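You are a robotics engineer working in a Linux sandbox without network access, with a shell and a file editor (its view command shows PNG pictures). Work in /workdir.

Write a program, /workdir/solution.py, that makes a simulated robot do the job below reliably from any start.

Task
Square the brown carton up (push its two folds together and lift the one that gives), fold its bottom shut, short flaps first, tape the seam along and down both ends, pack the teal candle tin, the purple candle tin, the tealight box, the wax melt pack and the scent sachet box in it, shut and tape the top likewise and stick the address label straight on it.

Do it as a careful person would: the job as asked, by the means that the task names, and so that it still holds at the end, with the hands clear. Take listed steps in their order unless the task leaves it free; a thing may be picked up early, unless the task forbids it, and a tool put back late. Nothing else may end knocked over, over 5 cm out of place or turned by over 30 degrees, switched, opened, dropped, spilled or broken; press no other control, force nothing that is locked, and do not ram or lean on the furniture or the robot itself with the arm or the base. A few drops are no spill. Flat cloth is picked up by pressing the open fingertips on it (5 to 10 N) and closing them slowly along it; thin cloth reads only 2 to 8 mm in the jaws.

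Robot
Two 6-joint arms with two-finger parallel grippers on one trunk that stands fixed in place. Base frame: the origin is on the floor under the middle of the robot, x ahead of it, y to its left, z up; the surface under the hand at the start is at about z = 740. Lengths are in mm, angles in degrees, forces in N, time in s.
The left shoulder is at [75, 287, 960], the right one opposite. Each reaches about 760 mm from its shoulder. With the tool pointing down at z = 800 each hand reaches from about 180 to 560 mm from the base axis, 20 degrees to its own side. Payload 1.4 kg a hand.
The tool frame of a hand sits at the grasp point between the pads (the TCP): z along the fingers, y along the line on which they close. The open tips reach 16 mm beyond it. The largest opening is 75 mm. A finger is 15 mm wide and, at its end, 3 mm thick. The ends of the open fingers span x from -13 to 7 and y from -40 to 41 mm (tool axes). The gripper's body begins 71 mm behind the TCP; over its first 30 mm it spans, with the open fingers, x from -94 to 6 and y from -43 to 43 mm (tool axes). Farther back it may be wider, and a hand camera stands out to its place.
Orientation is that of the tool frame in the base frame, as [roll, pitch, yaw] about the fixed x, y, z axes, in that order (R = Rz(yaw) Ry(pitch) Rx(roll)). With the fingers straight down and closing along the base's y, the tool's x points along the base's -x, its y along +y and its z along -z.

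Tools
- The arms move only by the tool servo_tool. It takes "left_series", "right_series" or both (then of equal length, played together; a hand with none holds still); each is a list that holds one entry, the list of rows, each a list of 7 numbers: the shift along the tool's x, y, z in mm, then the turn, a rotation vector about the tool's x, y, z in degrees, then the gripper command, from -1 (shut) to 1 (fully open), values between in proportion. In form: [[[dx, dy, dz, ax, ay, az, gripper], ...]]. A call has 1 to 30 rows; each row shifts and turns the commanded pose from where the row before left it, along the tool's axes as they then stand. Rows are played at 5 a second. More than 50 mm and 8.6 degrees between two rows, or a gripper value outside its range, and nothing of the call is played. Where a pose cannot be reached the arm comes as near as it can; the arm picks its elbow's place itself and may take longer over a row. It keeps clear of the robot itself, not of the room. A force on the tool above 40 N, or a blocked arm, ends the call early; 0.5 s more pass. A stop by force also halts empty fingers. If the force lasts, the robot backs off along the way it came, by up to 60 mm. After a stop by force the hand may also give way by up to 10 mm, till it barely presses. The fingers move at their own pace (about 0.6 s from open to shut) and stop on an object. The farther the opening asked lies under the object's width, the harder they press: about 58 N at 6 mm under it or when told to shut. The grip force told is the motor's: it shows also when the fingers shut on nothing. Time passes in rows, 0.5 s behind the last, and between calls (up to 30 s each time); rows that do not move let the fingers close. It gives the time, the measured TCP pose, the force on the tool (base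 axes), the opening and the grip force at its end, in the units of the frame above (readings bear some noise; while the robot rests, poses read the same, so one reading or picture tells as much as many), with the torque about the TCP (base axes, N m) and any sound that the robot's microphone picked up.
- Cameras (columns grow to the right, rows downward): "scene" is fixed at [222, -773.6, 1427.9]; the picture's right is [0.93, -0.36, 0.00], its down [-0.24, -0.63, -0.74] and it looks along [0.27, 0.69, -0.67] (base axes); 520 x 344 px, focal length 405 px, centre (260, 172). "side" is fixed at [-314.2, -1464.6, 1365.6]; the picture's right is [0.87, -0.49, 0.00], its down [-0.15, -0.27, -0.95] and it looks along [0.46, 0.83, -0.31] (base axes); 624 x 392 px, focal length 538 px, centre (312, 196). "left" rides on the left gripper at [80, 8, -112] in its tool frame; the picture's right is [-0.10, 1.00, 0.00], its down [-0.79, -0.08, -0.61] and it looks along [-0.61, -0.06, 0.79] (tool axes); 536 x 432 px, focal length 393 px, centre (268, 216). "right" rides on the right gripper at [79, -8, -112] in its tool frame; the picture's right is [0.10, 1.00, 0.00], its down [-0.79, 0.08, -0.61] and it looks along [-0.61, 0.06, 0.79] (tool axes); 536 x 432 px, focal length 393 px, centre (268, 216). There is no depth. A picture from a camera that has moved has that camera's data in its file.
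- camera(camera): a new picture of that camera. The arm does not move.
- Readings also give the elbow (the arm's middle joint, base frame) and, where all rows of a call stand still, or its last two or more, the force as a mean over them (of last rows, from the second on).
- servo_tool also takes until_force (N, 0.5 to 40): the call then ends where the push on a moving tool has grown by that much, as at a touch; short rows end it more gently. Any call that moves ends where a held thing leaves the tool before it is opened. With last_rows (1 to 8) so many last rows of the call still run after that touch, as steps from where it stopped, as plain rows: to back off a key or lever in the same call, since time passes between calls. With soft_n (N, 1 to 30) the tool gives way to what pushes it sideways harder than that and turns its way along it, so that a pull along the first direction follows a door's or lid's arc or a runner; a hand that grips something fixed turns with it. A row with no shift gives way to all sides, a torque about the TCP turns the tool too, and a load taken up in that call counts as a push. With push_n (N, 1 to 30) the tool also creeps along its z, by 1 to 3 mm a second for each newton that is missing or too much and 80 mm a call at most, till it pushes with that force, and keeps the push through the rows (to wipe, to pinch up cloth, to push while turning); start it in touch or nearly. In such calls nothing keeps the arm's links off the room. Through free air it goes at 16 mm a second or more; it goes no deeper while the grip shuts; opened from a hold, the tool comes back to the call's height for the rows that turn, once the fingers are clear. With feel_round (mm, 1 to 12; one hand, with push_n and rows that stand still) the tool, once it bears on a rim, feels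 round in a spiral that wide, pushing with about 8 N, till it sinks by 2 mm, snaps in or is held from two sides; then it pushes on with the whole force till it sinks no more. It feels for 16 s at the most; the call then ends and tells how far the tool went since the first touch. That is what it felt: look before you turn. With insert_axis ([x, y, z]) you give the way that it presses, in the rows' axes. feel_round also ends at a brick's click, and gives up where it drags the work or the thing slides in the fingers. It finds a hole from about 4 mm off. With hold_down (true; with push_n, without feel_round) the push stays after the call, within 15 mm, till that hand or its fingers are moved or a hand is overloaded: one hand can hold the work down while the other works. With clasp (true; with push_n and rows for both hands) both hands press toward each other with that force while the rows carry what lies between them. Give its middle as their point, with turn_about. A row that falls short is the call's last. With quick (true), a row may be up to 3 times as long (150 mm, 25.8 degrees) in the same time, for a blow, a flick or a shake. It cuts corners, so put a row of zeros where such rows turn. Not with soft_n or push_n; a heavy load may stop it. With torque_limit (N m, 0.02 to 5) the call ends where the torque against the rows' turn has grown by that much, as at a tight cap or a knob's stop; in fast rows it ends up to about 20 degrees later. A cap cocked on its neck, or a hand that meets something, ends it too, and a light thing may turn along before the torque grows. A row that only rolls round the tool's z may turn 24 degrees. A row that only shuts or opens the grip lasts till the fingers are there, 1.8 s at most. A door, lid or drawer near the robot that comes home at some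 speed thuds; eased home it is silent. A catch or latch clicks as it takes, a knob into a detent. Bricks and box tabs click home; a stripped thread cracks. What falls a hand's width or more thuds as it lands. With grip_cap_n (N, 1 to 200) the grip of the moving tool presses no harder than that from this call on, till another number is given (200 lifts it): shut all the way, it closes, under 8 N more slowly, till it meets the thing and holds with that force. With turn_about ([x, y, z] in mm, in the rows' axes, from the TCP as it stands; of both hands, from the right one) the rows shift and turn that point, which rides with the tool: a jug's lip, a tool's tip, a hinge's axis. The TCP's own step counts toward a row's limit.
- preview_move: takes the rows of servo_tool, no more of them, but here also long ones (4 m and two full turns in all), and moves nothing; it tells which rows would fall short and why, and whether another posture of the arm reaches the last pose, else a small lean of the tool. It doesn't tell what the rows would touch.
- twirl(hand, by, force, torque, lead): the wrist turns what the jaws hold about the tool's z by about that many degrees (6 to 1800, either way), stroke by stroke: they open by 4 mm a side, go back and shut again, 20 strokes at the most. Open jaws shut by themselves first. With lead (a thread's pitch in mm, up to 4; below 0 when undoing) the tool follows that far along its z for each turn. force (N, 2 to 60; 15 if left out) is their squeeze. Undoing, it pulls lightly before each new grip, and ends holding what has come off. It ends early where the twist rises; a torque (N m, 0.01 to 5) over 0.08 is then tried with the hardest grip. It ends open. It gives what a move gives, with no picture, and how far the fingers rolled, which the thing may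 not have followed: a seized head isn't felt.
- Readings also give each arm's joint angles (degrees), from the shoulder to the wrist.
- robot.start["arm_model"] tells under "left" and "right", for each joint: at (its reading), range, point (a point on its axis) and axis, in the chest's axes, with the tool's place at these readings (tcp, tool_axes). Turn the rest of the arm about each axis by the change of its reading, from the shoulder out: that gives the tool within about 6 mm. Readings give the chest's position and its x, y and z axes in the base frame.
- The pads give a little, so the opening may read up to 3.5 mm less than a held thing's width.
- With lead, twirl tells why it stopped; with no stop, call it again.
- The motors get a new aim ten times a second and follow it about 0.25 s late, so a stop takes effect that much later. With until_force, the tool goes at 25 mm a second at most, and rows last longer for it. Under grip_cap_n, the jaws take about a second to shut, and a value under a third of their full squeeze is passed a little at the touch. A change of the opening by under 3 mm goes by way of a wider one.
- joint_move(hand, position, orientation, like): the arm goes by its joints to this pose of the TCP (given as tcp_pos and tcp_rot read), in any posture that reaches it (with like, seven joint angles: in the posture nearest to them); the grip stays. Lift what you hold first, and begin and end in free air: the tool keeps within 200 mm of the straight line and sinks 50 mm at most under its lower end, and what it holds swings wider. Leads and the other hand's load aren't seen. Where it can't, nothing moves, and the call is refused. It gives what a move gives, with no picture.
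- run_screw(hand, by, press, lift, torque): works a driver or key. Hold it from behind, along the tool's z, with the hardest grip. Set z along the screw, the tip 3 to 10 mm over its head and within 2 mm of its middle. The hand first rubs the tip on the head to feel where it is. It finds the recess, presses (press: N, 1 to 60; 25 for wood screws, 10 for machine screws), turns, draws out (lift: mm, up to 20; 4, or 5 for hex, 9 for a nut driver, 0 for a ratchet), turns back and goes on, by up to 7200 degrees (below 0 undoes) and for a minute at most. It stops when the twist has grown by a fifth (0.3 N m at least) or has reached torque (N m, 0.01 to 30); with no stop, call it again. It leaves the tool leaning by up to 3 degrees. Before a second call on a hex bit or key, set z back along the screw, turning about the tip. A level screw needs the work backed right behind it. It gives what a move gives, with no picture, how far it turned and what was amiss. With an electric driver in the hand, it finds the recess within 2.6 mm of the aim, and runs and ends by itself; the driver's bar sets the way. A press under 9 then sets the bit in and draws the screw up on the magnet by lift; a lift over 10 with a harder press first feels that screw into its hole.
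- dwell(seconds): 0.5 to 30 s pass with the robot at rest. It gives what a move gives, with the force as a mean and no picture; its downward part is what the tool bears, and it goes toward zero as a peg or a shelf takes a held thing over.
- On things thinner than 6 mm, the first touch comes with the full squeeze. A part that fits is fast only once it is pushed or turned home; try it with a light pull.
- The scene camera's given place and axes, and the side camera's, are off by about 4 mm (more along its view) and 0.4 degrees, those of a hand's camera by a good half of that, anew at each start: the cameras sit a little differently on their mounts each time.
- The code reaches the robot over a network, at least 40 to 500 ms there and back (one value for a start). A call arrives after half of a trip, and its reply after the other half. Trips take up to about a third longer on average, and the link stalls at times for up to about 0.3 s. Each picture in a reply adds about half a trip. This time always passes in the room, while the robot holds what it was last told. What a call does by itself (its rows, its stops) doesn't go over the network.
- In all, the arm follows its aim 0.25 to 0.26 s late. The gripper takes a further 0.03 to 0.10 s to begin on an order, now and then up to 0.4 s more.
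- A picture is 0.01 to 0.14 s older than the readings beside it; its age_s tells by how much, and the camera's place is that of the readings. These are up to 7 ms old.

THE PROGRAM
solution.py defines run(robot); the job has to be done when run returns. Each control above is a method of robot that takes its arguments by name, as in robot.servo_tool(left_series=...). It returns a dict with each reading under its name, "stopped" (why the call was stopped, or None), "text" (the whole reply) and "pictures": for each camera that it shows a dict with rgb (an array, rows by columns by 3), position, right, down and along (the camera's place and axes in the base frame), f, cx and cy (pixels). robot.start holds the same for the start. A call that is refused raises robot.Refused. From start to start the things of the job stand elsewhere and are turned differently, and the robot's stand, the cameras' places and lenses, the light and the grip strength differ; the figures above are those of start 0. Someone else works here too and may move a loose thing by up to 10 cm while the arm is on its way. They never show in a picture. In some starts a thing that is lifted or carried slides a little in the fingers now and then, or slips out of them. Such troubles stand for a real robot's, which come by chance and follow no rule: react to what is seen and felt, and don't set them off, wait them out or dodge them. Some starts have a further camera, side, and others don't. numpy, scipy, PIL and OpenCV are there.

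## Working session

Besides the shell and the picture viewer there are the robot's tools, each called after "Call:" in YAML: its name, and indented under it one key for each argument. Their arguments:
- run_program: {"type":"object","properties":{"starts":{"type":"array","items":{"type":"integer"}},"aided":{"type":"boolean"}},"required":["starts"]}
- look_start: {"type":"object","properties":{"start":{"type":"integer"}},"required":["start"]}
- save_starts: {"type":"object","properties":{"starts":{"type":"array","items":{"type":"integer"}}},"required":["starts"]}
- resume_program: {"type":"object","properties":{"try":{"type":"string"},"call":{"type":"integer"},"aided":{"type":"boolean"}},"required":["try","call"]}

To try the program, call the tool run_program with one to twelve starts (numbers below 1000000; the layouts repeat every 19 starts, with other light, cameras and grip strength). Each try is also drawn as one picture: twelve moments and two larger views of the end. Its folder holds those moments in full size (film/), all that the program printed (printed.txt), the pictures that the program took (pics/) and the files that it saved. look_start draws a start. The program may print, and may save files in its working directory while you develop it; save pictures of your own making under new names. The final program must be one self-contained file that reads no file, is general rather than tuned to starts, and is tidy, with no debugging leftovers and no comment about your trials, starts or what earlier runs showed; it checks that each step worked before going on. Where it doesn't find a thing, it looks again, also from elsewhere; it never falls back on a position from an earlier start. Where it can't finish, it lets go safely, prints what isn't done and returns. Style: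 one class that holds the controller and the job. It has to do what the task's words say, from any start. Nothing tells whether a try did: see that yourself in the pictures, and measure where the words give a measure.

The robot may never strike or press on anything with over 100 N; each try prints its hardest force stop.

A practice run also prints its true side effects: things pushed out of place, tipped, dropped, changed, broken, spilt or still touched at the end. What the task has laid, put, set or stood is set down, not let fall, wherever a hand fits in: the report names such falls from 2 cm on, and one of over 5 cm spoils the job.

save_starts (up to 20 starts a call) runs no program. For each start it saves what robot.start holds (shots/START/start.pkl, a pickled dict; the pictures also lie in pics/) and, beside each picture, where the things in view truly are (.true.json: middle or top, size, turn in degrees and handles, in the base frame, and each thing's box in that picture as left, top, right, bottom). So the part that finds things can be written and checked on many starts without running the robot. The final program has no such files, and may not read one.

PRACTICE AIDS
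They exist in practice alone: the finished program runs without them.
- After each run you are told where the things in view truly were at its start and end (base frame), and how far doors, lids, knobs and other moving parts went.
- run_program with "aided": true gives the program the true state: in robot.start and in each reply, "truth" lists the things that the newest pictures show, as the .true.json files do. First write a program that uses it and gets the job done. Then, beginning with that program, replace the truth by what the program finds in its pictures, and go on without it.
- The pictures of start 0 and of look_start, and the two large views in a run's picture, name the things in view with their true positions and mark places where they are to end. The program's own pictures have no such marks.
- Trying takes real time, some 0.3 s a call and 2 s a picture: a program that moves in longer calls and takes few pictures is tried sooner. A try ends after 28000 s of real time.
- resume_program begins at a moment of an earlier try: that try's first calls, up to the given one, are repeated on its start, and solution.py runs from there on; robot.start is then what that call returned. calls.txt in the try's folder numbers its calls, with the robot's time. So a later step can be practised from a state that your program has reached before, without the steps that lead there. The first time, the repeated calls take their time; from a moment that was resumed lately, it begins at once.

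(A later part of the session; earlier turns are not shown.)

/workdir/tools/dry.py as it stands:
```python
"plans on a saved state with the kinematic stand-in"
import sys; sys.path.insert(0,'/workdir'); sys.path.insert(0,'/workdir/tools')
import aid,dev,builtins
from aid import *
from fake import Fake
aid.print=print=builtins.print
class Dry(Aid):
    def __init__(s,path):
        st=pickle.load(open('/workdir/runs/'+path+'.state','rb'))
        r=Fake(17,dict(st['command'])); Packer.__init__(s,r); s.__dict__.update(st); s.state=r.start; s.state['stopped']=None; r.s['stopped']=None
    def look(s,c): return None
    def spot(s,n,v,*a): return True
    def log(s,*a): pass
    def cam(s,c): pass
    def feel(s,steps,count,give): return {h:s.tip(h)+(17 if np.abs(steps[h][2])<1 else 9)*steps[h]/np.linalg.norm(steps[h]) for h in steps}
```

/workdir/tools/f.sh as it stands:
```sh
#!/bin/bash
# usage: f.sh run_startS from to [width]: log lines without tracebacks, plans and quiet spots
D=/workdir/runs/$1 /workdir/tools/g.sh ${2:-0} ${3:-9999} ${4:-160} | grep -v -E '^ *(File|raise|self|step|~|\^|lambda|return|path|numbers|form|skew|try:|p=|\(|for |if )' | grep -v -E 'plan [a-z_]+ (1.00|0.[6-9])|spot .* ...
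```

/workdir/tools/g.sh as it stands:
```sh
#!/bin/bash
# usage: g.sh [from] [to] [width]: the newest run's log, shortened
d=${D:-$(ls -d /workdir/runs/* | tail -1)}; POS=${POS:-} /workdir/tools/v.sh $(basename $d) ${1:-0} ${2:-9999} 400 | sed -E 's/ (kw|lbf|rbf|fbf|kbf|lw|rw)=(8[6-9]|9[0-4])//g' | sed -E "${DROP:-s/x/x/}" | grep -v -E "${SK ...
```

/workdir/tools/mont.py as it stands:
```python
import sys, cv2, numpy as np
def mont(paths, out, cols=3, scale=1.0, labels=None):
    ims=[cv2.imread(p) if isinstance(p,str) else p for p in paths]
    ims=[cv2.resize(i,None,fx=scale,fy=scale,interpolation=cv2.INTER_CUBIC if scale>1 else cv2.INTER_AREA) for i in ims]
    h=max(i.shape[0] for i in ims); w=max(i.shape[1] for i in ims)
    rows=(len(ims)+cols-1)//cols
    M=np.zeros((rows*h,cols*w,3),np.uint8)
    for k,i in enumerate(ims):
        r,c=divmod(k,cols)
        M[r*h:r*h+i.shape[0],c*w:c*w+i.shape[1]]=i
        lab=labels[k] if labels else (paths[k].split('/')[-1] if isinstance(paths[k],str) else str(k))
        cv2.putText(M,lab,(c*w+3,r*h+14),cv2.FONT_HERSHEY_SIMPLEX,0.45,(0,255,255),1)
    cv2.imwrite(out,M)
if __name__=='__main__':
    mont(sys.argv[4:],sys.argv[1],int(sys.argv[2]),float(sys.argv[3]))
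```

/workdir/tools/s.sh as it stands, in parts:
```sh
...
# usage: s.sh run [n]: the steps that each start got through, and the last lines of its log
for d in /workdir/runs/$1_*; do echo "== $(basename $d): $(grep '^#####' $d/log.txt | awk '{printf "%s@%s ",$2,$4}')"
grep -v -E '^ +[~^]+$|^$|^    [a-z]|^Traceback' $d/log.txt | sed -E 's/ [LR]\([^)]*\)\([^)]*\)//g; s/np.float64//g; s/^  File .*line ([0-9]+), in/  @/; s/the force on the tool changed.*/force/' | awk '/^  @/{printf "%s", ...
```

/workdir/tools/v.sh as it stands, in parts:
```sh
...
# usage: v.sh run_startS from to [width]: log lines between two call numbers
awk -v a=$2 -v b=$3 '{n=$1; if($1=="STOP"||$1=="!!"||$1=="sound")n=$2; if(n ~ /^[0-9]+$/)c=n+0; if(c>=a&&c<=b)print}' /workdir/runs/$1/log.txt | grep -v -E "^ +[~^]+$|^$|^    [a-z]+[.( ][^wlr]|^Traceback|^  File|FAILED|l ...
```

```bash
cd /workdir; cat src/d_goods.py
```

```text
    # The goods

    def free_spot(self, hand, name, near):
        """The point nearest to another at which a hand can put a thing down outside the carton's zone, or None."""
        radius = self.radius(name)
        spots = points(*np.meshgrid(np.arange(self.front + radius + 5, self.behind, 10),
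                                    np.arange(-600, self.left_edge - radius - 5, 10)), TABLE + 15).reshape(-1, 3)
        reach = np.linalg.norm(spots[:, :2] - (60, 300 * SIDE[hand]), axis=1)
        room = clearance(spots[:, None], radius, self.obstacles(name, 'table'))
        able = (reach > 230) & (reach < 570) & (room > 8) & (self.zone.query(spots[:, :2])[0] > radius + 10)
        cost = np.linalg.norm(spots[:, :2] - near, axis=1) + 6 * np.maximum(30 - room, 0) + 3 * np.maximum(reach - 480, 0)
        return spots[able][cost[able].argmin(), :2] if able.any() else None

    def radius(self, name):
        return np.linalg.norm(self.shapes[name][1][0][:, :2], axis=1).max()

    def nearer(self, name):
        return 'left' if self.places[name][1] > 0 else 'right'

    def reach(self, name):
        """How far a thing lies from the nearer shoulder."""
        return np.hypot(self.places[name][0] - 60, abs(self.places[name][1]) - 300)

    def size(self, name):
        return np.ptp(self.shapes[name][1][0], axis=0)

    def gripping(self, name, base, rot, pitch, offset):
        """The pose of a hand that holds one of the goods, which stands on this point and is turned like this."""
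        tips = base + np.asarray(offset)[..., None] * rot[..., 0] + max(self.size(name)[2] - 24, 8) * rot[..., 2]
        return at_tip(tips, rot @ tool(0, pitch))

    def outline(self, name, *grip):
        """Balls at the corners of a held thing, in tool axes."""
        pos, rot = self.gripping(name, 0, np.eye(3), *grip)
        corners = self.shapes[name][1][0]
        corners = corners[::1 if len(corners) == 8 else 3]
        return np.column_stack([(corners - pos) @ rot, np.full(len(corners), 3)])

    def carrying(self, hand, name, goal=(), grip=None):
        """The maker of the paths, and its ranges, for taking one of the goods and putting it down at a goal.

        The goal has x, y and, if that matters, a yaw. The grip, if given, is a pitch and an offset.
        """
        length, width, _ = self.size(name)

        def make(pitch, offset, *yaws):
            poses = []
            for place, yaw in zip((self.places[name], goal), yaws):
                if length > width + 1 and len(place) > 2:
                    yaw = yaw - wrap(yaw - place[2], 180)
                pos, rot = self.gripping(name, points(*place[:2], TABLE + vec(70, 0)), rz(yaw), pitch, offset)
                back = 55 * np.tan(np.radians(pitch)) * vec(not poses, 0)
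                poses.append((pos - back[..., None] * rz(yaw)[..., 0], np.broadcast_to(rot, pos.shape + (3,))))
            return {hand: tuple(np.concatenate(parts, 1) for parts in zip(*poses))}

        play = max((length - width) / 2, 0.1)
        ranges = [(value - 0.1, value, value + 0.1) for value in grip] if grip else [(-45, 5, 52), (-play, 0, play)]
        towards = [heading(vec(*place[:2]) - (60, 300 * SIDE[hand])) for place in (self.places[name], goal) if len(place)]
        return make, ranges + [(toward - 150, toward, toward + 150) for toward in towards]

    def ease(self, hand, name, *purpose):
        """The mark for carrying one of the goods."""
        return self.plan(*self.carrying(hand, name, *purpose), self.obstacles('table', name),
                         self.blocks['table'], min(self.size(name)[1] + 24, OPEN))[1]

    def take(self, hand, name, *purpose):
        """Takes one of the goods and lifts it. Returns the path that was planned for carrying it."""
        _, width, height = self.size(name)
        make, ranges = self.carrying(hand, name, *purpose)
        numbers = self.approach(name, make, ranges, lambda: self.obstacles('table', name),
                                lambda: self.blocks['table'], min(width + 24, OPEN), [hand])
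        path = spelled(make, numbers)[hand]
        self.settle(hand, shifted(path[1], 50 * UP))
        self.descend(hand, path[1], min(height - 19, 13))
        self.set_grip(hand, 0, rest=4, grip_cap_n=30)
        self.log('took', name, self.width(hand))
        if abs(self.width(hand) - width) > 7:
            raise Slipped
        self.held[hand] = self.outline(name, *numbers[:2])
        del self.blocks[name]
        self.taken = name, path[1]
        self.move(hand, shifted(path[1], 70 * UP), step=25)
        return path

    def put(self, hand, name, pose):
        """Lowers one of the goods till it stands, and opens the fingers a little."""
        if not self.move(hand, shifted(pose, 9 * UP), step=15) and self.lag(hand)[2] > -8:
            self.feel({hand: -3 * UP}, 20, 1.5)
        self.log('put', name, self.lag(hand))
        self.held[hand] = None
        self.set_grip(hand, self.size(name)[1] + 9)

    def lose(self, hand, name):
        """Takes note that one of the goods is not, or no longer, in a hand, and lifts the hand off it."""
        if self.held[hand] is not None:
            self.note(name, vec(*self.tip(hand)[:2], self.places[name][2]))
        self.held[hand] = None
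        self.set_grip(hand, min(max(self.size(name)[1], self.width(hand)) + 14, OPEN))
        if self.tip(hand)[2] < TABLE + 60:
            self.shift(hand, 70 * UP, step=25)

    def retrace(self, hand, name):
        """Finds one of the goods again. One that has fallen may lie on another of its sides."""
        if not self.spot(name, [self.look(hand)], 0.8):
            target = vec(*self.places[name][:2], TABLE)
            views = [self.peek(hand, target, 350, stance) for stance in ((0, 35, 0), (50, 10, 20))]
            self.park(hand)
            self.settle_shape(name, views + [self.look('scene')])
            if not self.spot(name, views):
                self.seek(name)

    def settle_shape(self, name, views):
        """Takes note of the side on which views show one of the goods to lie."""
        colour, parts = SHAPES[name]
        finds = []
        for bias, parts in zip((0.12, 0, 0), [parts] + TIPPED[name]):
            for _, place in consensus(views, colour, parts, self.behind)[:1]:
                place = fit(views, colour, lambda place: placed(parts, place), place, (18, 8, 4))
                finds.append((match(views, colour, placed(parts, place))[0] + bias, parts, place))
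        self.log('sides', [(round(find[0], 2), np.ptp(find[1][0], axis=0).round()) for find in finds])
        if finds:
            _, parts, place = max(finds, key=lambda find: find[0])
            self.shapes[name] = colour, parts
            self.note(name, place)

    def carry(self, hand, name, goal):
        """Takes one of the goods to a goal on the table."""
        try:
            _, grasp, _, down = self.take(hand, name, goal)
            self.settle_over(hand, down, 50)
            self.put(hand, name, down)
            self.note(name, vec(*goal[:2], self.places[name][2] + heading(down[1][:, 1]) - heading(grasp[1][:, 1])))
        except Slipped:
            pass
        self.lose(hand, name)
        self.retrace(hand, name)

    def settle_over(self, hand, pose, height):
        """Takes a hand through free air to exactly this high over a pose."""
        self.travel(hand, (pose[0] + height * UP, pose[1]), step=30)
        self.settle(hand, (pose[0] + height * UP, pose[1]))

    def set_aside(self, name, near):
        """Takes one of the goods to a free spot near a point, with the hand that has more room for it."""
        choices = []
        for hand in HANDS:
            goal = self.free_spot(hand, name, near)
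            if goal is not None:
                choices.append((min(self.ease(hand, name, goal), 0.5) - np.linalg.norm(goal - near) / 1000, hand, goal))
        if not choices:
            raise Failed(f'there is no free spot for the {name}')
        _, hand, goal = max(choices, key=lambda choice: choice[0])
        self.carry(hand, name, goal)
        self.park(hand)

    def clear_zone(self):
        """Takes the goods out of the zone in which the carton is made up."""
        for _ in range(10):
            gaps = {name: self.zone.query(self.places[name][:2])[0] - self.radius(name) for name in GOODS}
            name = min(gaps, key=gaps.get)
            if gaps[name] > 2:
                return
            self.set_aside(name, self.places[name][:2])
        raise Failed('the table could not be cleared for the carton')

    def stage(self, name, grip):
        """Puts one of the goods where the right hand can take it in the grip that packs."""
        def make(x, y, yaw):
            return {'right': self.gripping(name, points(x, y, TABLE + vec(70, 0)), rz(yaw), *grip)}

        nearest = max(self.front + 45, 250)
        self.held['right'] = self.outline(name, *grip)
        goal, _ = self.plan(make, [(nearest, nearest + 10, 470), (-40, 50, 170), (-70, 140, 175)],
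                            self.obstacles('table', name), self.blocks['table'], OPEN)
        self.held['right'] = None
        mark, _, hand = max((min(self.ease(hand, name, goal), 0.5), hand == self.nearer(name), hand) for hand in HANDS)
        if mark < 0 and self.reach(name) > 500:
            hand = self.nearer(name)
            self.draw_in(hand, name)
        else:
            self.carry(hand, name, goal)
        if hand == 'left':
            self.park(hand)

    def stowing(self, name):
        """The right hand's way down into the carton with one of the goods.

        The hand fits in only near the middle of the carton's length. It leans so that it keeps off walls and flaps.
        """
        along, across, height, yaw, roll, swerve = SLOTS[name]
        lifts = vec(200 - height, 150 - height, 90, 55, 25, 0)
        shares = np.interp(lifts, (55, lifts[0]), (0, 1))
        across, roll = (value + swerve * (lifts > 0) for value in (across, roll))
        rots = rz(self.places[CARTON][2]) @ rx(roll + shares * (12 - roll)) @ rz(yaw)
        bases = within(self.places[CARTON], along, across + shares * (18 - across),
                       height + lifts + self.size(name)[1] / 2 * sin(abs(roll)))
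        return list(zip(*self.gripping(name, bases, rots, *GRIPS[name])))

    def stow(self, name):
        """Takes one of the goods and sets it down in its slot in the carton."""
        self.take('right', name, (), GRIPS[name])
        if not self.spot(CARTON, [self.look('scene')]):
            self.seek(CARTON)
        self.settle_over('right', self.stowing(name)[0], 10)
        before = self.places[CARTON]
        self.spot(CARTON, [self.look('scene'), self.look('right')])
        if np.abs(self.places[CARTON] - before).max() < 20:
            self.note(CARTON, before)
        path = self.stowing(name)
        self.settle('right', path[0])
        try:
            self.move('right', *path[1:5], step=20)
            self.log('low', self.lag('right'))
            self.put('right', name, path[-1])
        except Slipped:
            self.held['right'] = None
        self.move('right', *[pose for pose in path[::-1] if pose[0][2] > self.pose('right')[0][2] - 15], step=20)

    def packed(self, name):
        """Tells whether one of the goods shows in the carton, from where the right hand is or from above."""
        spots = self.on_carton(*np.meshgrid(np.arange(-100, 101, 4), np.arange(-72, 73, 4)), 30 - self.top)
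        for look in (lambda: self.look('right'), lambda: self.peek('right', self.on_carton(0, 0, -70), 380, (30, -20, 0))):
            view = look()
            shown = 16 * np.nansum(sample(view, coloured(view, self.shapes[name][0]), spots))
            self.log('shown', name, shown)
            if shown > 500:
                return True
        return False

    def pack(self, name):
        """Gets one of the goods into the carton, by way of a better spot if the hand cannot take it where it is."""
        for _ in range(8):
            if self.ease('right', name, (), GRIPS[name]) < 0.5:
                self.stage(name, GRIPS[name])
                continue
            try:
                self.stow(name)
            except Slipped:
                self.lose('right', name)
            if self.packed(name):
                self.blocks.pop(name, None)
                return
            self.retrace('right', name)
        raise Failed(f'the {name} could not be packed')
```

```bash
cd /workdir; for f in $(grep -l "left the tool" runs/*/log.txt); do awk -v f=$f '/^#####/{t=$6; st=$2} /( gun | took | pinched )[0-9a-z]/{if($2=="gun"||$2=="took"||$2=="pinched"){n++; last=$1" "$2" "$3" "$4}} /left the tool/{print f, "after", st, t, "| lift", n, last, "|", $2, $6}' $f; done | sed 's/runs\///; s/\/log.txt//' | cut -c1-130; echo; tools/f.sh 103_start1 419 490 150 | cut -c1-150 | head -30
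```

```text
039_start9 after survey 64.0 | lift   | 37 11
062_start17 after ready 473.4 | lift 3 258 gun 22.1 L(411 | 260 23
077_start14 after shut 572.4 | lift 6 311 gun 21.9 R(451 | 379 4
080_start0 after purple 819.5 | lift 3 432 took tealight box | 434 9
091_start6 after shut 507.4 | lift 3 275 gun 27.0 R(426 | 277 6
091_start6 after shut 507.4 | lift 5 325 gun 21.8 L(366 | 327 10
091_start6 after shut 507.4 | lift 6 339 gun 21.8 R(437 | 341 8
102_start1 after square 260.0 | lift 11 296 pinched 2.9 L(257 | 303 2
102_start11 after square 1012.3 | lift 1 837 pinched 2.5 L(238 | 838 24
103_start11 after shut 345.4 | lift 5 441 gun 21.6 L(362 | 494 21
103_start16 after shut 490.3 | lift 6 274 gun 22.0 L(419 | 276 11

##### upright call 419 t 726.0 wall ser:38/484/88s cam:12/0/6s cpu 2s
422 spot teal candle tin (443 114 6) moved (5 16 0) 1.00 1.00 err (17 -1 0)
422 plan carrying 0.50 [-15. 5. 168.] 0.1s
430 took teal candle tin 0.0 C(436 -118 792)y-56t90
433 shown teal candle tin 0.0 C(436 -118 792)y-56t90
436 shown teal candle tin 0.0 C(436 -118 792)y-56t90
444 sides [((0.81), array([52., 52., 38.])), ((0.5), array([52., 38., 52.]))] C(436 -118 792)y-56t90
444 plan carrying 0.45 [-15. 5. 168.] 0.1s
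450 took teal candle tin 52.7 C(436 -118 792)y-56t90
459 put teal candle tin [ 0. -0.4 -3.5] C(436 -118 792)y-56t90
473 took teal candle tin 52.6 C(436 -118 792)y-56t90
482 spot carton (395 -163 -55) moved (12 3 -0) 0.57 1.21 err (21 0 1)
 STOP 486 stopped in row 7 (right hand): the force on the tool passed its limit at 47 N (the readings are from after the stop); the commanded pose is 
486 low [0. 0. 0.] C(436 -118 794)y-56t91 c(-32 4 155)y-43t6
 STOP 487 stopped in row 3 (right hand): the force on the tool passed its limit at 52 N (the readings are from after the stop); the commanded pose is 
487 put teal candle tin [0. 0. 0.] C(435 -119 795)y-56t91 c(-33 2 153)y-44t5
 sound 488 thud
490 shown teal candle tin 1520.0 C(434 -119 792)y-56t90 c(-27 8 26)y-45t10
##### teal call 490 t 845.3 wall ser:56/395/93s cam:15/0/9s cpu 2s
490 plan carrying -5.00 [ -15. 1. -111.] 0.0s
 why right slack -99@0 q[ 34. nan nan nan 81. 146.]; gap nan@0
490 plan carrying 0.35 [51. -0. 34. 65.] 0.2s
 why right slack 6@3 q[ 49. 27. 154. -51. 77. -11.]; solid 5 carton ball -14 moment 3; touched 9 table ball -10 moment 1; gap 337@2
```

```bash
cd /workdir; tools/f.sh 103_start17 538 582 150 | head -20; tools/f.sh 103_start16 286 420 130 | grep -v -E 'Traceback|why|During|^ *[a-z(]' | head -24
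```

```text
##### upright call 538 t 1010.0 wall ser:34/406/72s cam:10/0/6s cpu 4s
538 plan carrying -1.23 [-15. 5. 179.] 0.1s
 why right slack -16@1 q[ 45. 82. 22. 65. 101. -134.]; solid 18 purple candle tin ball -39 moment 1; touched 42 table ball -40 moment 1; gap 347@0
544 took teal candle tin 52.4 C(500 -82 792)y-56t90 lbf=96
554 put teal candle tin [-1. -0.2 -3. ] C(500 -82 792)y-56t90 lbf=96
558 spot teal candle tin (406 54 -32) moved (2 -7 0) 1.00 0.78 err (-113 -116 0)
563 spot teal candle tin (414 59 -32) moved (8 5 0) 1.00 1.00 err (-105 -111 0)
568 took teal candle tin 52.1 C(500 -82 792)y-56t90 lbf=96
576 spot carton (439 -116 -54) moved (7 5 2) 0.72 1.24 err (1 12 2)
 STOP 578 stopped in row 8 (right hand): the force on the tool passed its limit at 45 N (the readings are from after the stop); the commanded pose is 
578 low [0. 0. 0.] C(497 -85 804)y-56t94 c(-32 23 156)y24t11 ktf=18 lbf=96
 STOP 579 stopped in row 4 (right hand): the force on the tool passed its limit at 48 N (the readings are from after the stop); the commanded pose is 
579 put teal candle tin [0. 0. 0.] C(514 -99 819)y-64t101 c(-44 17 149)y32t18 ktf=39 lbf=96
582 shown teal candle tin 1504.0 C(523 -98 792)y-66t90 c(-26 -3 26)y61t9 ktf=16
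##### teal call 582 t 1090.6 wall ser:37/229/52s cam:7/0/5s cpu 1s
582 plan carrying -4.84 [ -15. 1. -103.] 0.0s
 why right slack -99@0 q[ 42. nan nan nan 81. 146.]; gap nan@0
286 spot tape gun (436 -744 29) moved (20 -134 -4) 0.94 1.71 err (13 8 1)
286 plan handling -4.99 [-47. -0. 26.] 0.1s
300 dragged 1 C(393 -154 866)y-54t90
302 spot tape gun (408 -709 46) moved (33 -21 18) 0.92 0.84 err (18 -1 2)
302 plan handling -4.94 [-51. -0. 28.] 0.0s
304 spot tape gun (398 -703 45) moved (-11 6 -2) 0.91 0.93 err (8 5 1)
312 dragged 1 C(393 -154 866)y-54t90
314 spot tape gun (372 -665 53) moved (30 -19 8) 0.92 0.89 err (16 1 2)
314 plan handling -4.78 [-51. -0. 37.] 0.0s
316 spot tape gun (363 -661 52) moved (-9 4 -1) 0.81 0.96 err (7 5 1)
324 dragged 1 C(393 -154 866)y-54t90
 C(393 -154 866)y-54t90
```

```bash
cd /workdir; grep -n -A12 '^SLOTS\|^GRIPS' src/a_sight.py | head -24; grep -B6 '^SLOTS' src/a_sight.py; for s in 1 3 7 10 13 17; do echo == $s; grep -E ' (low|put) .*c\(|spot carton' runs/103_start$s/log.txt | awk '/ low /{print p; print} {p=$0}' | sed -E 's/ [LR]\([^)]*\)\([^)]*\)//g; s/ (kw|lbf|rbf|fbf|kbf|lw|rw)=[0-9]+//g' | cut -c1-150 | head -4; done; ls runs/103_start1/v48* runs/103_start17/v57*
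```

```text
286:SLOTS = {TEAL: (-35, 36, 8, -18, 11, 0), PURPLE: (23, 34, 8, 180, 16, 0), TEALIGHTS: (-5, -26, 8, 180, -2, -4),
287-         WAX: (-20, -23, 44, 0, -8, 0), SACHET: (-16, 35, 46, 0, 16, 0)}
288-# The pitch and the offset of the grips with which the hand gets them there
289:GRIPS = {TEAL: (-15, 5), PURPLE: (-15, 1), TEALIGHTS: (-9, -15), WAX: (-10, -4), SACHET: (-13, -8)}
BULK = {GUN: [prism(116, 116, 0, 58, (35, 8)), prism(131, 24, 0, 42, (-91, -18)), prism(110, 70, 0, 54, (112, -32))],
        LABEL: [prism(122, 120, 0, 75, (35, 0)), prism(100, 60, 72, 77)]}
LOOKOUTS = [('left', (330, 300)), ('left', (560, 300)), ('left', (700, 120)), ('right', (640, -80)),
            ('right', (330, -30)), ('right', (560, -620)), ('right', (350, -620)), ('right', (450, -300))]
# The goods' slots: along and across the carton, over the table, the hand's yaw and roll there, and how far it swerves
# above that. They leave room for the right short flap to swing down, so the flat goods lie on the others.
SLOTS = {TEAL: (-35, 36, 8, -18, 11, 0), PURPLE: (23, 34, 8, 180, 16, 0), TEALIGHTS: (-5, -26, 8, 180, -2, -4),
== 1
482 spot carton (395 -163 -55) moved (12 3 -0) 0.57 1.21 err (21 0 1)
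486 low [0. 0. 0.] C(436 -118 794)y-56t91 c(-32 4 155)y-43t6
527 spot carton (388 -170 -56) moved (8 -3 -0) 0.69 1.26 err (17 -6 1)
530 low [ 0.4 -2.4 -1. ] C(434 -119 792)y-56t90 c(-27 8 26)y-45t10 c(20 18 66)y-69t16
== 3
518 spot carton (393 -192 -60) moved (5 3 0) 0.94 1.18 err (4 -1 0)
520 low [-2.4 -0.8  3. ] C(455 -152 792)y-60t90 c(-30 30 58)y-41t13
565 spot carton (392 -199 -60) moved (5 -3 0) 0.80 1.35 err (4 -7 1)
567 low [-2.3  1.  -1.2] C(455 -154 792)y-61t90 c(-27 32 26)y-44t9 c(23 27 65)y53t15
== 7
442 spot carton (436 -114 -53) moved (4 -2 -2) 0.94 1.16 err (-5 2 0)
445 low [-2.3 -2.   1. ] C(502 -69 792)y-53t90 c(-33 36 57)y70t12
468 spot carton (436 -117 -53) moved (6 -8 -0) 0.97 1.09 err (-5 -1 1)
471 low [ 0.3 -0.4 -0.8] C(502 -69 792)y-53t90 c(-34 35 26)y70t0 c(18 30 64)y71t16
== 10
482 spot carton (398 -163 -57) moved (3 2 -3) 0.96 1.17 err (7 -4 -2)
486 low [-1.4 -0.1  0. ] C(452 -114 792)y-56t90 c(-21 35 59)y-89t9
529 spot carton (394 -160 -58) moved (-2 5 -2) 0.87 1.19 err (2 -0 -2)
532 low [ 0.7 -0.9  0.4] C(455 -114 792)y-56t90 c(-18 35 25)y-85t6 c(35 33 56)y-42t16
== 13
408 spot carton (396 -162 -56) moved (-2 -5 -3) 0.76 1.21 err (-6 -7 -1)
411 low [ 0.2 -2.  -1.5] C(463 -108 792)y-55t90 c(-32 40 60)y64t11
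434 spot carton (401 -152 -56) moved (-2 1 -2) 0.92 1.24 err (-6 -1 -1)
437 low [ 1.   0.5 -1.8] C(469 -105 792)y-55t90 c(-25 39 26)y64t8 c(29 32 62)y11t17
== 17
576 spot carton (439 -116 -54) moved (7 5 2) 0.72 1.24 err (1 12 2)
578 low [0. 0. 0.] C(497 -85 804)y-56t94 c(-32 23 156)y24t11 ktf=18
620 spot carton (456 -125 -63) moved (8 0 3) 0.61 1.29 err (1 7 3)
624 low [ 7.3  2.1 -1.1] C(523 -98 792)y-66t90 c(-26 -3 26)y61t9 c(25 16 63)y-1t15 ktf=16
runs/103_start1/v481_scene.jpg
runs/103_start1/v482_right.jpg
runs/103_start17/v570_scene.jpg
runs/103_start17/v575_scene.jpg
runs/103_start17/v576_right.jpg
```

```bash
cd /workdir; python3 tools/mont.py view/a.png 2 1.2 runs/103_start1/v481_scene.jpg runs/103_start1/v482_right.jpg runs/103_start17/v575_scene.jpg runs/103_start17/v576_right.jpg; cat view/t1.py; sed -n '/def calibrate/,/def peek/p;/def spot/,$p' src/c_survey.py
```

```text
import sys; sys.path.insert(0,'/workdir/tools')
from dry import *
for st in ('102_start12/upright','102_start0/upright'):
  p=Dry(st)
  for place in ((400,-160,-56),(390,-215,-61),(445,-120,-53)):
    p.note(CARTON,place); B=standing_blocks(p.places[CARTON],p.top); names='lw lf rw rf nw nf fw ff'.split()
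    print(place)
    for n in GOODS:
        path=p.stowing(n); path=[blend(a,b,t) for a,b in zip(path,path[1:]) for t in (0,.33,.66)]+path[-1:]
        q=inverse('right',(np.array([x[0] for x in path]),np.array([x[1] for x in path])))
        c,r=hull('right',q,p.size(n)[1]+9); o=[]
        for nm,b in zip(names,B):
            D=np.array([clearance(c[:,k:k+1],r[k:k+1],[b]) for k in range(len(r))]); i=np.unravel_index(D.argmin(),D.shape)
            if D.min()<14: o.append(f'{nm}:{D.min():.0f}(b{i[0]-len(r)},m{i[1]})')
        print('  ',n[:8],f'slack {slack(q).min():.0f}',*o)
  break


    def calibrate(self, views):
        """Finds the things, and the errors of arms and cameras that make all views agree on their places."""
        sights = []
        for name, (colour, parts) in self.shapes.items():
            found = consensus(views, colour, parts, self.behind)
            if found:
                self.places[name] = found[0][1]
                sights += [(view, name, rim(view, colour, placed(parts, place), 5)) for view, place in found]
        self.adjust(views, sights)
        sights = []
        for name, place in self.places.items():
            colour, parts = self.shapes[name]
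            for view in views:
                agreed, share = match([view], colour, placed(parts, place))
                if agreed > 0.5 and share > 0.2:
                    sights.append((view, name, rim(view, colour, placed(parts, place), 3)))
        self.adjust(views, sights)

    def adjust(self, views, sights):
        """Refines errors and places so that each (view, thing, rim) fits."""
        values = {**self.error, **self.places}
        ends = np.cumsum([len(value) for value in values.values()])
        spans = {name: slice(end - len(values[name]), end) for name, end in zip(values, ends)}
        known = {}

        def residuals(numbers):
            keys = [(k, *numbers[spans[view.name]], *numbers[spans[name]]) for k, (view, name, _) in enumerate(sights)]
            for key, (view, name, pixels) in zip(keys, sights):
                if key not in known:
                    view.camera = true_camera(view, numbers[spans[view.name]])
                    known[key] = misfit(view, pixels[::len(pixels) // 40 + 1],
                                        placed(self.shapes[name][1], numbers[spans[name]]))
            return np.concatenate([known[key] for key in keys])

        places = np.concatenate(list(self.places.values()))
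        spread = np.concatenate([ARM_SPREAD, ARM_SPREAD, SCENE_SPREAD]) / 10
        numbers = refine(residuals, np.concatenate(list(values.values())), np.concatenate([0 * spread, places]),
                         np.concatenate([spread, np.full(len(places), 20)]), 7)
        for name, span in spans.items():
            (self.error if name in self.error else self.places)[name] = numbers[span]
        for view in views:
            view.camera = true_camera(view, self.error[view.name])

    def peek(self, hand, target, distance=380, stance=(0, 15, 0)):
    def spot(self, name, views, needed=0.62):
        """Takes note of a thing if the views show it, be it near its last place or elsewhere."""
        colour, parts = self.shapes[name]
        last = self.places.get(name)

        def guesses():
            if last is not None:
                yield last
            yield from (place for _, place in consensus(views, colour, parts, self.behind)[:1])

        best = None
        for guess in guesses():
            place = fit(views, colour, lambda place: placed(parts, place), guess, (18, 8, 4))
            marks = [match([view], colour, placed(parts, place)) for view in views]
            agreed = max([agreed for agreed, share in marks if share > 0.25], default=0)
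            if agreed > needed:
                best, needed = place, agreed + 0.08
            if agreed > 0.85:
                break
        if best is not None:
            if name != GUN and last is not None:
                best[2] = last[2] + wrap(best[2] - last[2], 180) * (len(parts[0]) < 24)
            self.note(name, best)
        return best is not None

    def approach(self, name, make, ranges, solid, touched, width, cameras=('scene',)):
        """Plans paths at a thing, takes the hands to their beginnings and looks whether it is still there.

        solid and touched are functions that give the blocks. Returns the numbers for make.
        """
        sure = name == CARTON and self.holding
        for _ in range(5):
            before = self.places[name]
            numbers, mark = self.plan(make, ranges, solid(), touched(), width)
            if mark < -0.6:
                raise Failed(f'there is no room for the hands at the {name}')
            self.gather({hand: path[0] for hand, path in spelled(make, numbers).items()}, width)
            if sure:
                return numbers
            if not self.spot(name, [self.look(camera) for camera in cameras]):
                self.seek(name)
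                sure = np.abs(self.places[name] - before).max() < 15
            elif np.abs(self.places[name] - before).max() < 15:
                return numbers
        raise Failed(f'the {name} does not stay in its place')

    def seek(self, name):
        """Looks for a thing from one lookout after the other, the nearest to its last place first."""
        last = self.places.get(name, vec(450, -570 if name == GUN else 100))[:2]
        idle = [hand for hand in HANDS if self.held[hand] is None and hand not in self.holding]
        for hand, target in sorted(LOOKOUTS, key=lambda lookout: np.linalg.norm(lookout[1] - last)):
            if hand in idle:
                view = self.peek(hand, vec(*target, TABLE), 450)
                for free in idle:
                    self.park(free)
                if self.spot(name, [view, self.look('scene')]):
                    return
        raise Failed(f'the {name} is not to be found')
```

View /workdir/view/a.png

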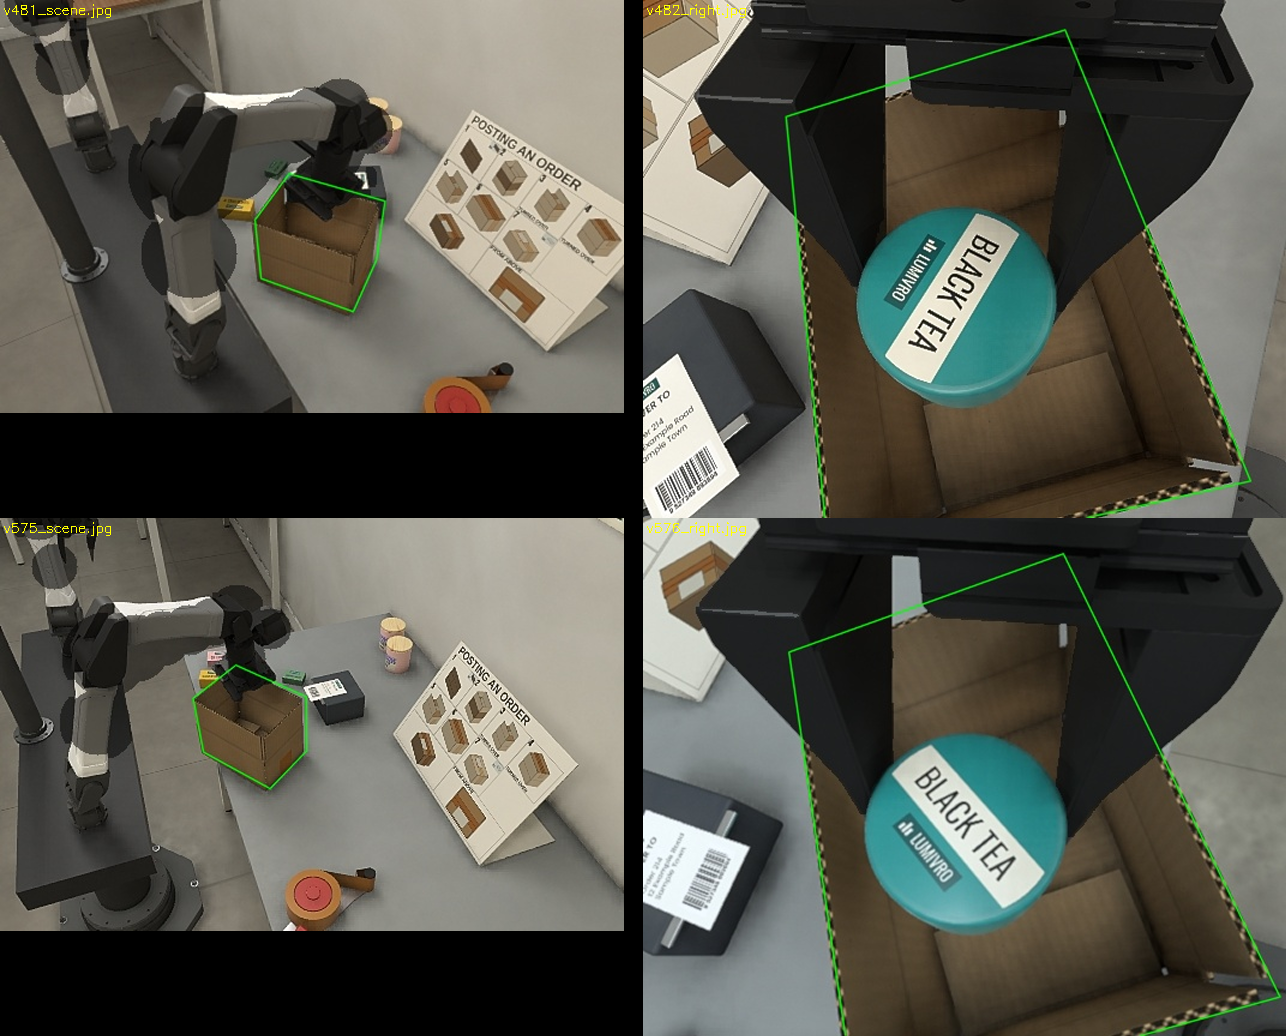

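```bash
cd /workdir; sed -i 's/102_start12\/upright/103_start13\/upright/' view/t1.py; python3 view/t1.py 2>&1 | head -7; sed -n '/^def standing_blocks/,/^def /p;/^def hull/,/^def /p;/^def tool/,/^def /p' src/a_head.py; grep -A14 '^SHAPES' src/a_sight.py; for s in 1 17; do grep -E '^(48[3-8]|57[6-9]) ' runs/103_start$s/log.txt | grep -E 'low|put' | cut -c1-170; done
```

```text
(400, -160, -56)
   teal can slack 29 lf:5(b-10,m15) rw:13(b-26,m15) rf:-1(b-9,m15) nf:10(b-29,m4) fw:10(b-36,m15) ff:10(b-36,m9)
   purple c slack 27 lw:10(b-27,m15) lf:9(b-14,m15) rf:10(b-10,m15) fw:7(b-33,m15) ff:6(b-9,m15)
   tealight slack 26 lw:6(b-28,m15) lf:6(b-27,m15) rf:6(b-10,m15) nw:1(b-34,m15) nf:2(b-34,m13) ff:2(b-9,m15)
   wax melt slack 22 lf:12(b-10,m15) nf:9(b-33,m9) ff:4(b-9,m15)
   scent sa slack 22 fw:14(b-50,m12) ff:10(b-34,m10)
(390, -215, -61)
def tool(yaw, pitch=0.0, roll=0.0):
    """The tool pointing down; pitch leans the fingers toward the heading yaw, roll to its left."""
    return rz(yaw) @ ry(-np.asarray(pitch, float)) @ rx(roll) @ DOWN


def at_tip(point, rot):
def hull(hand, joints, width=0.0, held=None):
    """Centres and radii of the balls that fill an arm, its hand and what that holds."""
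    (pos, rot), (shoulder, elbow, wrist, knuckle, motor) = forward(hand, joints)
    finger = FINGER + vec(0, width / 2, 0, 0)
    fingers = np.stack([finger, finger * vec(1, -1, 1, 1)], 1).reshape(-1, 4)
    balls = np.vstack(([] if held is None else [held]) + [fingers, PALM])
    centres = pos[..., None, :] + balls[:, :3] @ np.swapaxes(rot, -1, -2)
    links = [motor, (knuckle + wrist) / 2] + [wrist + (elbow - wrist) * k / 5 for k in range(6)]
    links += [(elbow + shoulder) / 2]
    return (np.float32(np.concatenate([centres, np.stack(links, -2)], -2)),
            np.float32(np.concatenate([balls[:, 3], [34, 36, 38, 38, 38, 42, 52, 60, 52]])))


def block(centre, rot, half):
def standing_blocks(place, top, short=0.0, long=0.0):
    """The walls of a standing carton and its upper flaps, which are folded in by these angles."""
    blocks = []
    for side, out, half, angle, drop in ((0, HALF_LONG, HALF_WIDE, short, 4), (90, HALF_WIDE, HALF_LONG, long, 0)):
        for outward, folded in zip(rz([place[2] + side + 180, place[2] + side]),
                                   angle if isinstance(angle, tuple) else (angle, angle)):
            foot = within(place, 0, 0, 0) + out * outward[:, 0]
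            height = top - drop
            flap = outward @ ry(-np.asarray(folded))
            blocks += [block(foot + UP * height / 2, outward, (2, half, height / 2)),
                       block(foot + UP * height + flap[..., 2] * FLAP / 2, flap, (2, half, FLAP / 2))]
    return blocks
SHAPES = {TEAL: ('teal', [drum(26, 0, 38)]), PURPLE: ('purple', [drum(26, 0, 38)]),
          TEALIGHTS: ('yellow', [prism(82, 42, 0, 36)]), WAX: ('pink', [prism(90, 46, 0, 24)]),
          SACHET: ('green', [prism(60, 40, 0, 22)]), CARTON: ('brown', [prism(362, 250, 0, 9)]),
          GUN: ('red', [drum(37, 50, 52, (35, 8)), prism(131, 21, 12, 41, (-91, -18))]),
          LABEL: ('white', [prism(102, 62, 74, 75)])}
# The goods, when they lie on another side
TIPPED = {**dict.fromkeys((TEAL, PURPLE), [[drum(26, -19, 19)[np.arange(48) % 6 < 2] @ rx(90) + 26 * UP]]),
          TEALIGHTS: [[prism(82, 36, 0, 42)], [prism(42, 36, 0, 82)]], WAX: [[prism(90, 24, 0, 46)]],
          SACHET: [[prism(60, 22, 0, 40)], [prism(40, 22, 0, 60)]]}
# The room that things take up, where that is more than their colour shows
BULK = {GUN: [prism(116, 116, 0, 58, (35, 8)), prism(131, 24, 0, 42, (-91, -18)), prism(110, 70, 0, 54, (112, -32))],
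        LABEL: [prism(122, 120, 0, 75, (35, 0)), prism(100, 60, 72, 77)]}
LOOKOUTS = [('left', (330, 300)), ('left', (560, 300)), ('left', (700, 120)), ('right', (640, -80)),
            ('right', (330, -30)), ('right', (560, -620)), ('right', (350, -620)), ('right', (450, -300))]
# The goods' slots: along and across the carton, over the table, the hand's yaw and roll there, and how far it swerves
486 low [0. 0. 0.] R(378 -134 888)(-2 -0 6) C(436 -118 794)y-56t91 c(-32 4 155)y-43t6 fbf=90 kbf=90 kw=93 lbf=90 lw=87
487 put teal candle tin [0. 0. 0.] R(376 -137 886)(-1 -1 7) C(435 -119 795)y-56t91 c(-33 2 153)y-44t5 fbf=90 kbf=90 kw=93 lbf=90 lw=87
578 low [0. 0. 0.] R(440 -81 887)(-1 0 5) C(497 -85 804)y-56t94 c(-32 23 156)y24t11 fbf=90 ktf=18 kw=92 lbf=96 lw=88
579 put teal candle tin [0. 0. 0.] R(451 -73 882)(-1 -0 6) C(514 -99 819)y-64t101 c(-44 17 149)y32t18 fbf=90 ktf=39 kw=92 lbf=96 lw=88
```

```bash
cd /workdir; sed -n '/def look/,/def calibrate/p;/def peek/,/def find_edges/p' src/c_survey.py; sed -n '/^def true_camera/,/^def /p;/^def sample/,/^def /p;/^def coloured/,/^def /p' src/a_sight.py; cat runs/103_start1/pics/000_right.json | head -c 600; cat tools/dry.py | head -40
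```

```text
    def look(self, camera):
        """A new view of a camera: its picture in hue, saturation and brightness, and what the robot hides in it."""
        picture = self.robot.camera(camera=camera)['pictures'][camera]
        view = SimpleNamespace(
            name=camera, focus=picture['f'], centre=vec(picture['cx'], picture['cy']) - 0.5, patches={},
            stated=(vec(*picture['position']), np.array([picture[key] for key in ('right', 'down', 'along')]).T),
            tool=self.reading(camera) if camera in HANDS else None)
        view.camera = true_camera(view, self.error[camera])
        rgb = cv2.GaussianBlur(np.float32(picture['rgb']), (0, 0), 0.7)
        height, width = rgb.shape[:2]
        spots = cast(view, np.stack(np.meshgrid(np.arange(0, width, 4), np.arange(0, height, 4)), -1), TABLE)
        coarse = rgb[::4, ::4]
        table = ((np.abs(spots - (480, -130, TABLE)) < (220, 520, 1)).all(-1) & (np.abs(coarse.max(-1) - 160) < 75)
                 & (coarse.min(-1) > 0.75 * coarse.max(-1)))
        greys = self.grey.setdefault(camera, [])
        if table.mean() > 0.1 or not greys:
            greys.append(np.median(coarse[table], 0) if table.any() else vec(150, 150, 150))
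        view.hsv = cv2.cvtColor(np.float32(rgb / np.median(greys, 0)), cv2.COLOR_RGB2HSV)
        hidden, near = np.zeros((2, height, width), np.uint8)
        for hand in HANDS:
            centres, radii = hull(hand, self.joints(hand), self.width(hand))
            depths = ((centres - view.camera[0]) @ view.camera[1])[:, 2]
            for pixel, depth, radius in zip(np.round(project(view, centres)).astype(int), depths, radii):
                if depth > radius + 15:
                    cv2.circle(near, pixel.tolist(), int(view.focus * (radius + 18) / depth), 1, -1)
                    if radius > 25 and hand != camera:
                        cv2.circle(hidden, pixel.tolist(), int(view.focus * (radius + 8) / depth), 1, -1)
        hidden |= cv2.morphologyEx(near & coloured(view, 'black'), cv2.MORPH_OPEN, np.ones((5, 5)))
        view.clear = ndimage.distance_transform_cdt(np.pad(hidden == 0, 1))[1:-1, 1:-1]
        return view

    def calibrate(self, views):
    def peek(self, hand, target, distance=380, stance=(0, 15, 0)):
        """Takes a hand to where its camera sees a point, and looks. The stance's yaw counts from the arm's heading."""
        toward = heading(target - vec(60, 300 * SIDE[hand], 0))

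        def make(yaw, pitch, roll, away):
            rot = tool(toward + yaw, pitch, roll)
            return {hand: (target - rot @ CAMERA - away[..., None] * (rot @ SIGHT), rot)}

        ranges = [(value - span, value, value + span) for value, span in zip((*stance, distance), (50, 35, 35, 130))]
        numbers, mark = self.plan(make, ranges, self.obstacles())
        if mark > 0.4:
            self.gather({hand: spelled(make, numbers)[hand][0]}, self.grip[hand])
        return self.look(hand)

    def park(self, hand):
        home = vec(90, 570 * SIDE[hand], 980), tool(80 * SIDE[hand])
        if apart(self.aim[hand], home)[0] > 5:
            self.travel(hand, home)

    def note(self, name, place):
        """Takes note of where a thing lies."""
        self.places[name] = place = np.array(place, float)
        rot = rz(place[2])
        self.blocks[name] = [block(rot @ (part.min(0) + part.max(0)) / 2 + vec(*place[:2], TABLE), rot,
                                   np.ptp(part, axis=0) / 2) for part in BULK.get(name, self.shapes[name][1])]

    def find_poster(self, views):
        """Finds the poster by the bright edge of its foot."""
        x, y, yaw = np.meshgrid(np.arange(540, 880, 7), np.arange(-450, -60, 20), np.arange(-15, 16, 3))
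        rots = rz(yaw.reshape(-1, 1))
        feet = np.stack([x.ravel(), y.ravel(), np.full(x.size, TABLE)], -1)
        lines = feet[:, None] + np.linspace(-210, 210, 22)[:, None] * rots[..., 1]
        best = brightening(views, lines, 9 * rots[..., 0]).argmax()
        foot, board = feet[best], rots[best, 0] @ ry(18)
        self.behind = foot[0] + 50
        self.blocks['poster'] = [block(foot + board @ vec(75, 0, 130), board, (80, 230, 190))]
        self.blocks['decor'] = [block(foot + vec(200, 0, 0), np.eye(3), (80, 1200, 130)),
                                block(foot + vec(260, 0, 0), np.eye(3), (50, 1200, 600))]

    def find_edges(self, views):
def true_camera(view, error):
    """The pose of a view's camera, given the error of its arm or of its mount."""
    if view.name not in HANDS:
        return corrected(view.stated, error)
    pos, rot = true_pose(view.name, view.tool, error)
    change = rot @ view.tool[1].T
    return pos + change @ (view.stated[0] - view.tool[0]), change @ view.stated[1]


def project(view, spots):
def sample(view, image, spots):
    """The values of an image at points of the room; nan where they are hidden or out of view."""
    columns, rows = np.moveaxis(np.round(project(view, spots)).astype(int), -1, 0)
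    inside = (columns >= 0) & (columns < image.shape[1]) & (rows >= 0) & (rows < image.shape[0])
    columns, rows = columns * inside, rows * inside
    return np.where(inside & (view.clear[rows, columns] > 1), image[rows, columns], np.nan)


def brightening(views, lines, normals):
def coloured(view, colour):
    """The mask of the pixels that have one of the COLOURS."""
    (first, last), (pale, strong), (dark, bright) = COLOURS[colour]
    hue, saturation, value = np.moveaxis(view.hsv, -1, 0)
    return (((hue - first) % 360 <= last - first) & (saturation >= pale) & (saturation <= strong)
            & (value >= dark) & (value <= bright))


def contours_of(mask):
{"position": [220.7, -152.7, 1095.5], "right": [-0.0999, 0.995, 0.0036], "down": [0.7895, 0.077, 0.6089], "along": [0.6056, 0.0637, -0.7933], "f": 393.4, "cx": 268.0, "cy": 216.0, "age_s": 0.036}"plans on a saved state with the kinematic stand-in"
import sys; sys.path.insert(0,'/workdir'); sys.path.insert(0,'/workdir/tools')
import aid,dev,builtins
from aid import *
from fake import Fake
aid.print=print=builtins.print
class Dry(Aid):
        st=pickle.load(open('/workdir/runs/'+path+'.state','rb'))
        r=Fake(17,dict(st['command'])); Packer.__init__(s,r); s.__dict__.update(st); s.state=r.start; s.state['stopped']=None; r.s['stopped']=None
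    def look(s,c): return None
    def spot(s,n,v,*a): return True
    def log(s,*a): pass
    def cam(s,c): pass
    def feel(s,steps,count,give): return {h:s.tip(h)+(17 if np.abs(steps[h][2])<1 else 9)*steps[h]/np.linalg.norm(steps[h]) for h in steps}
```

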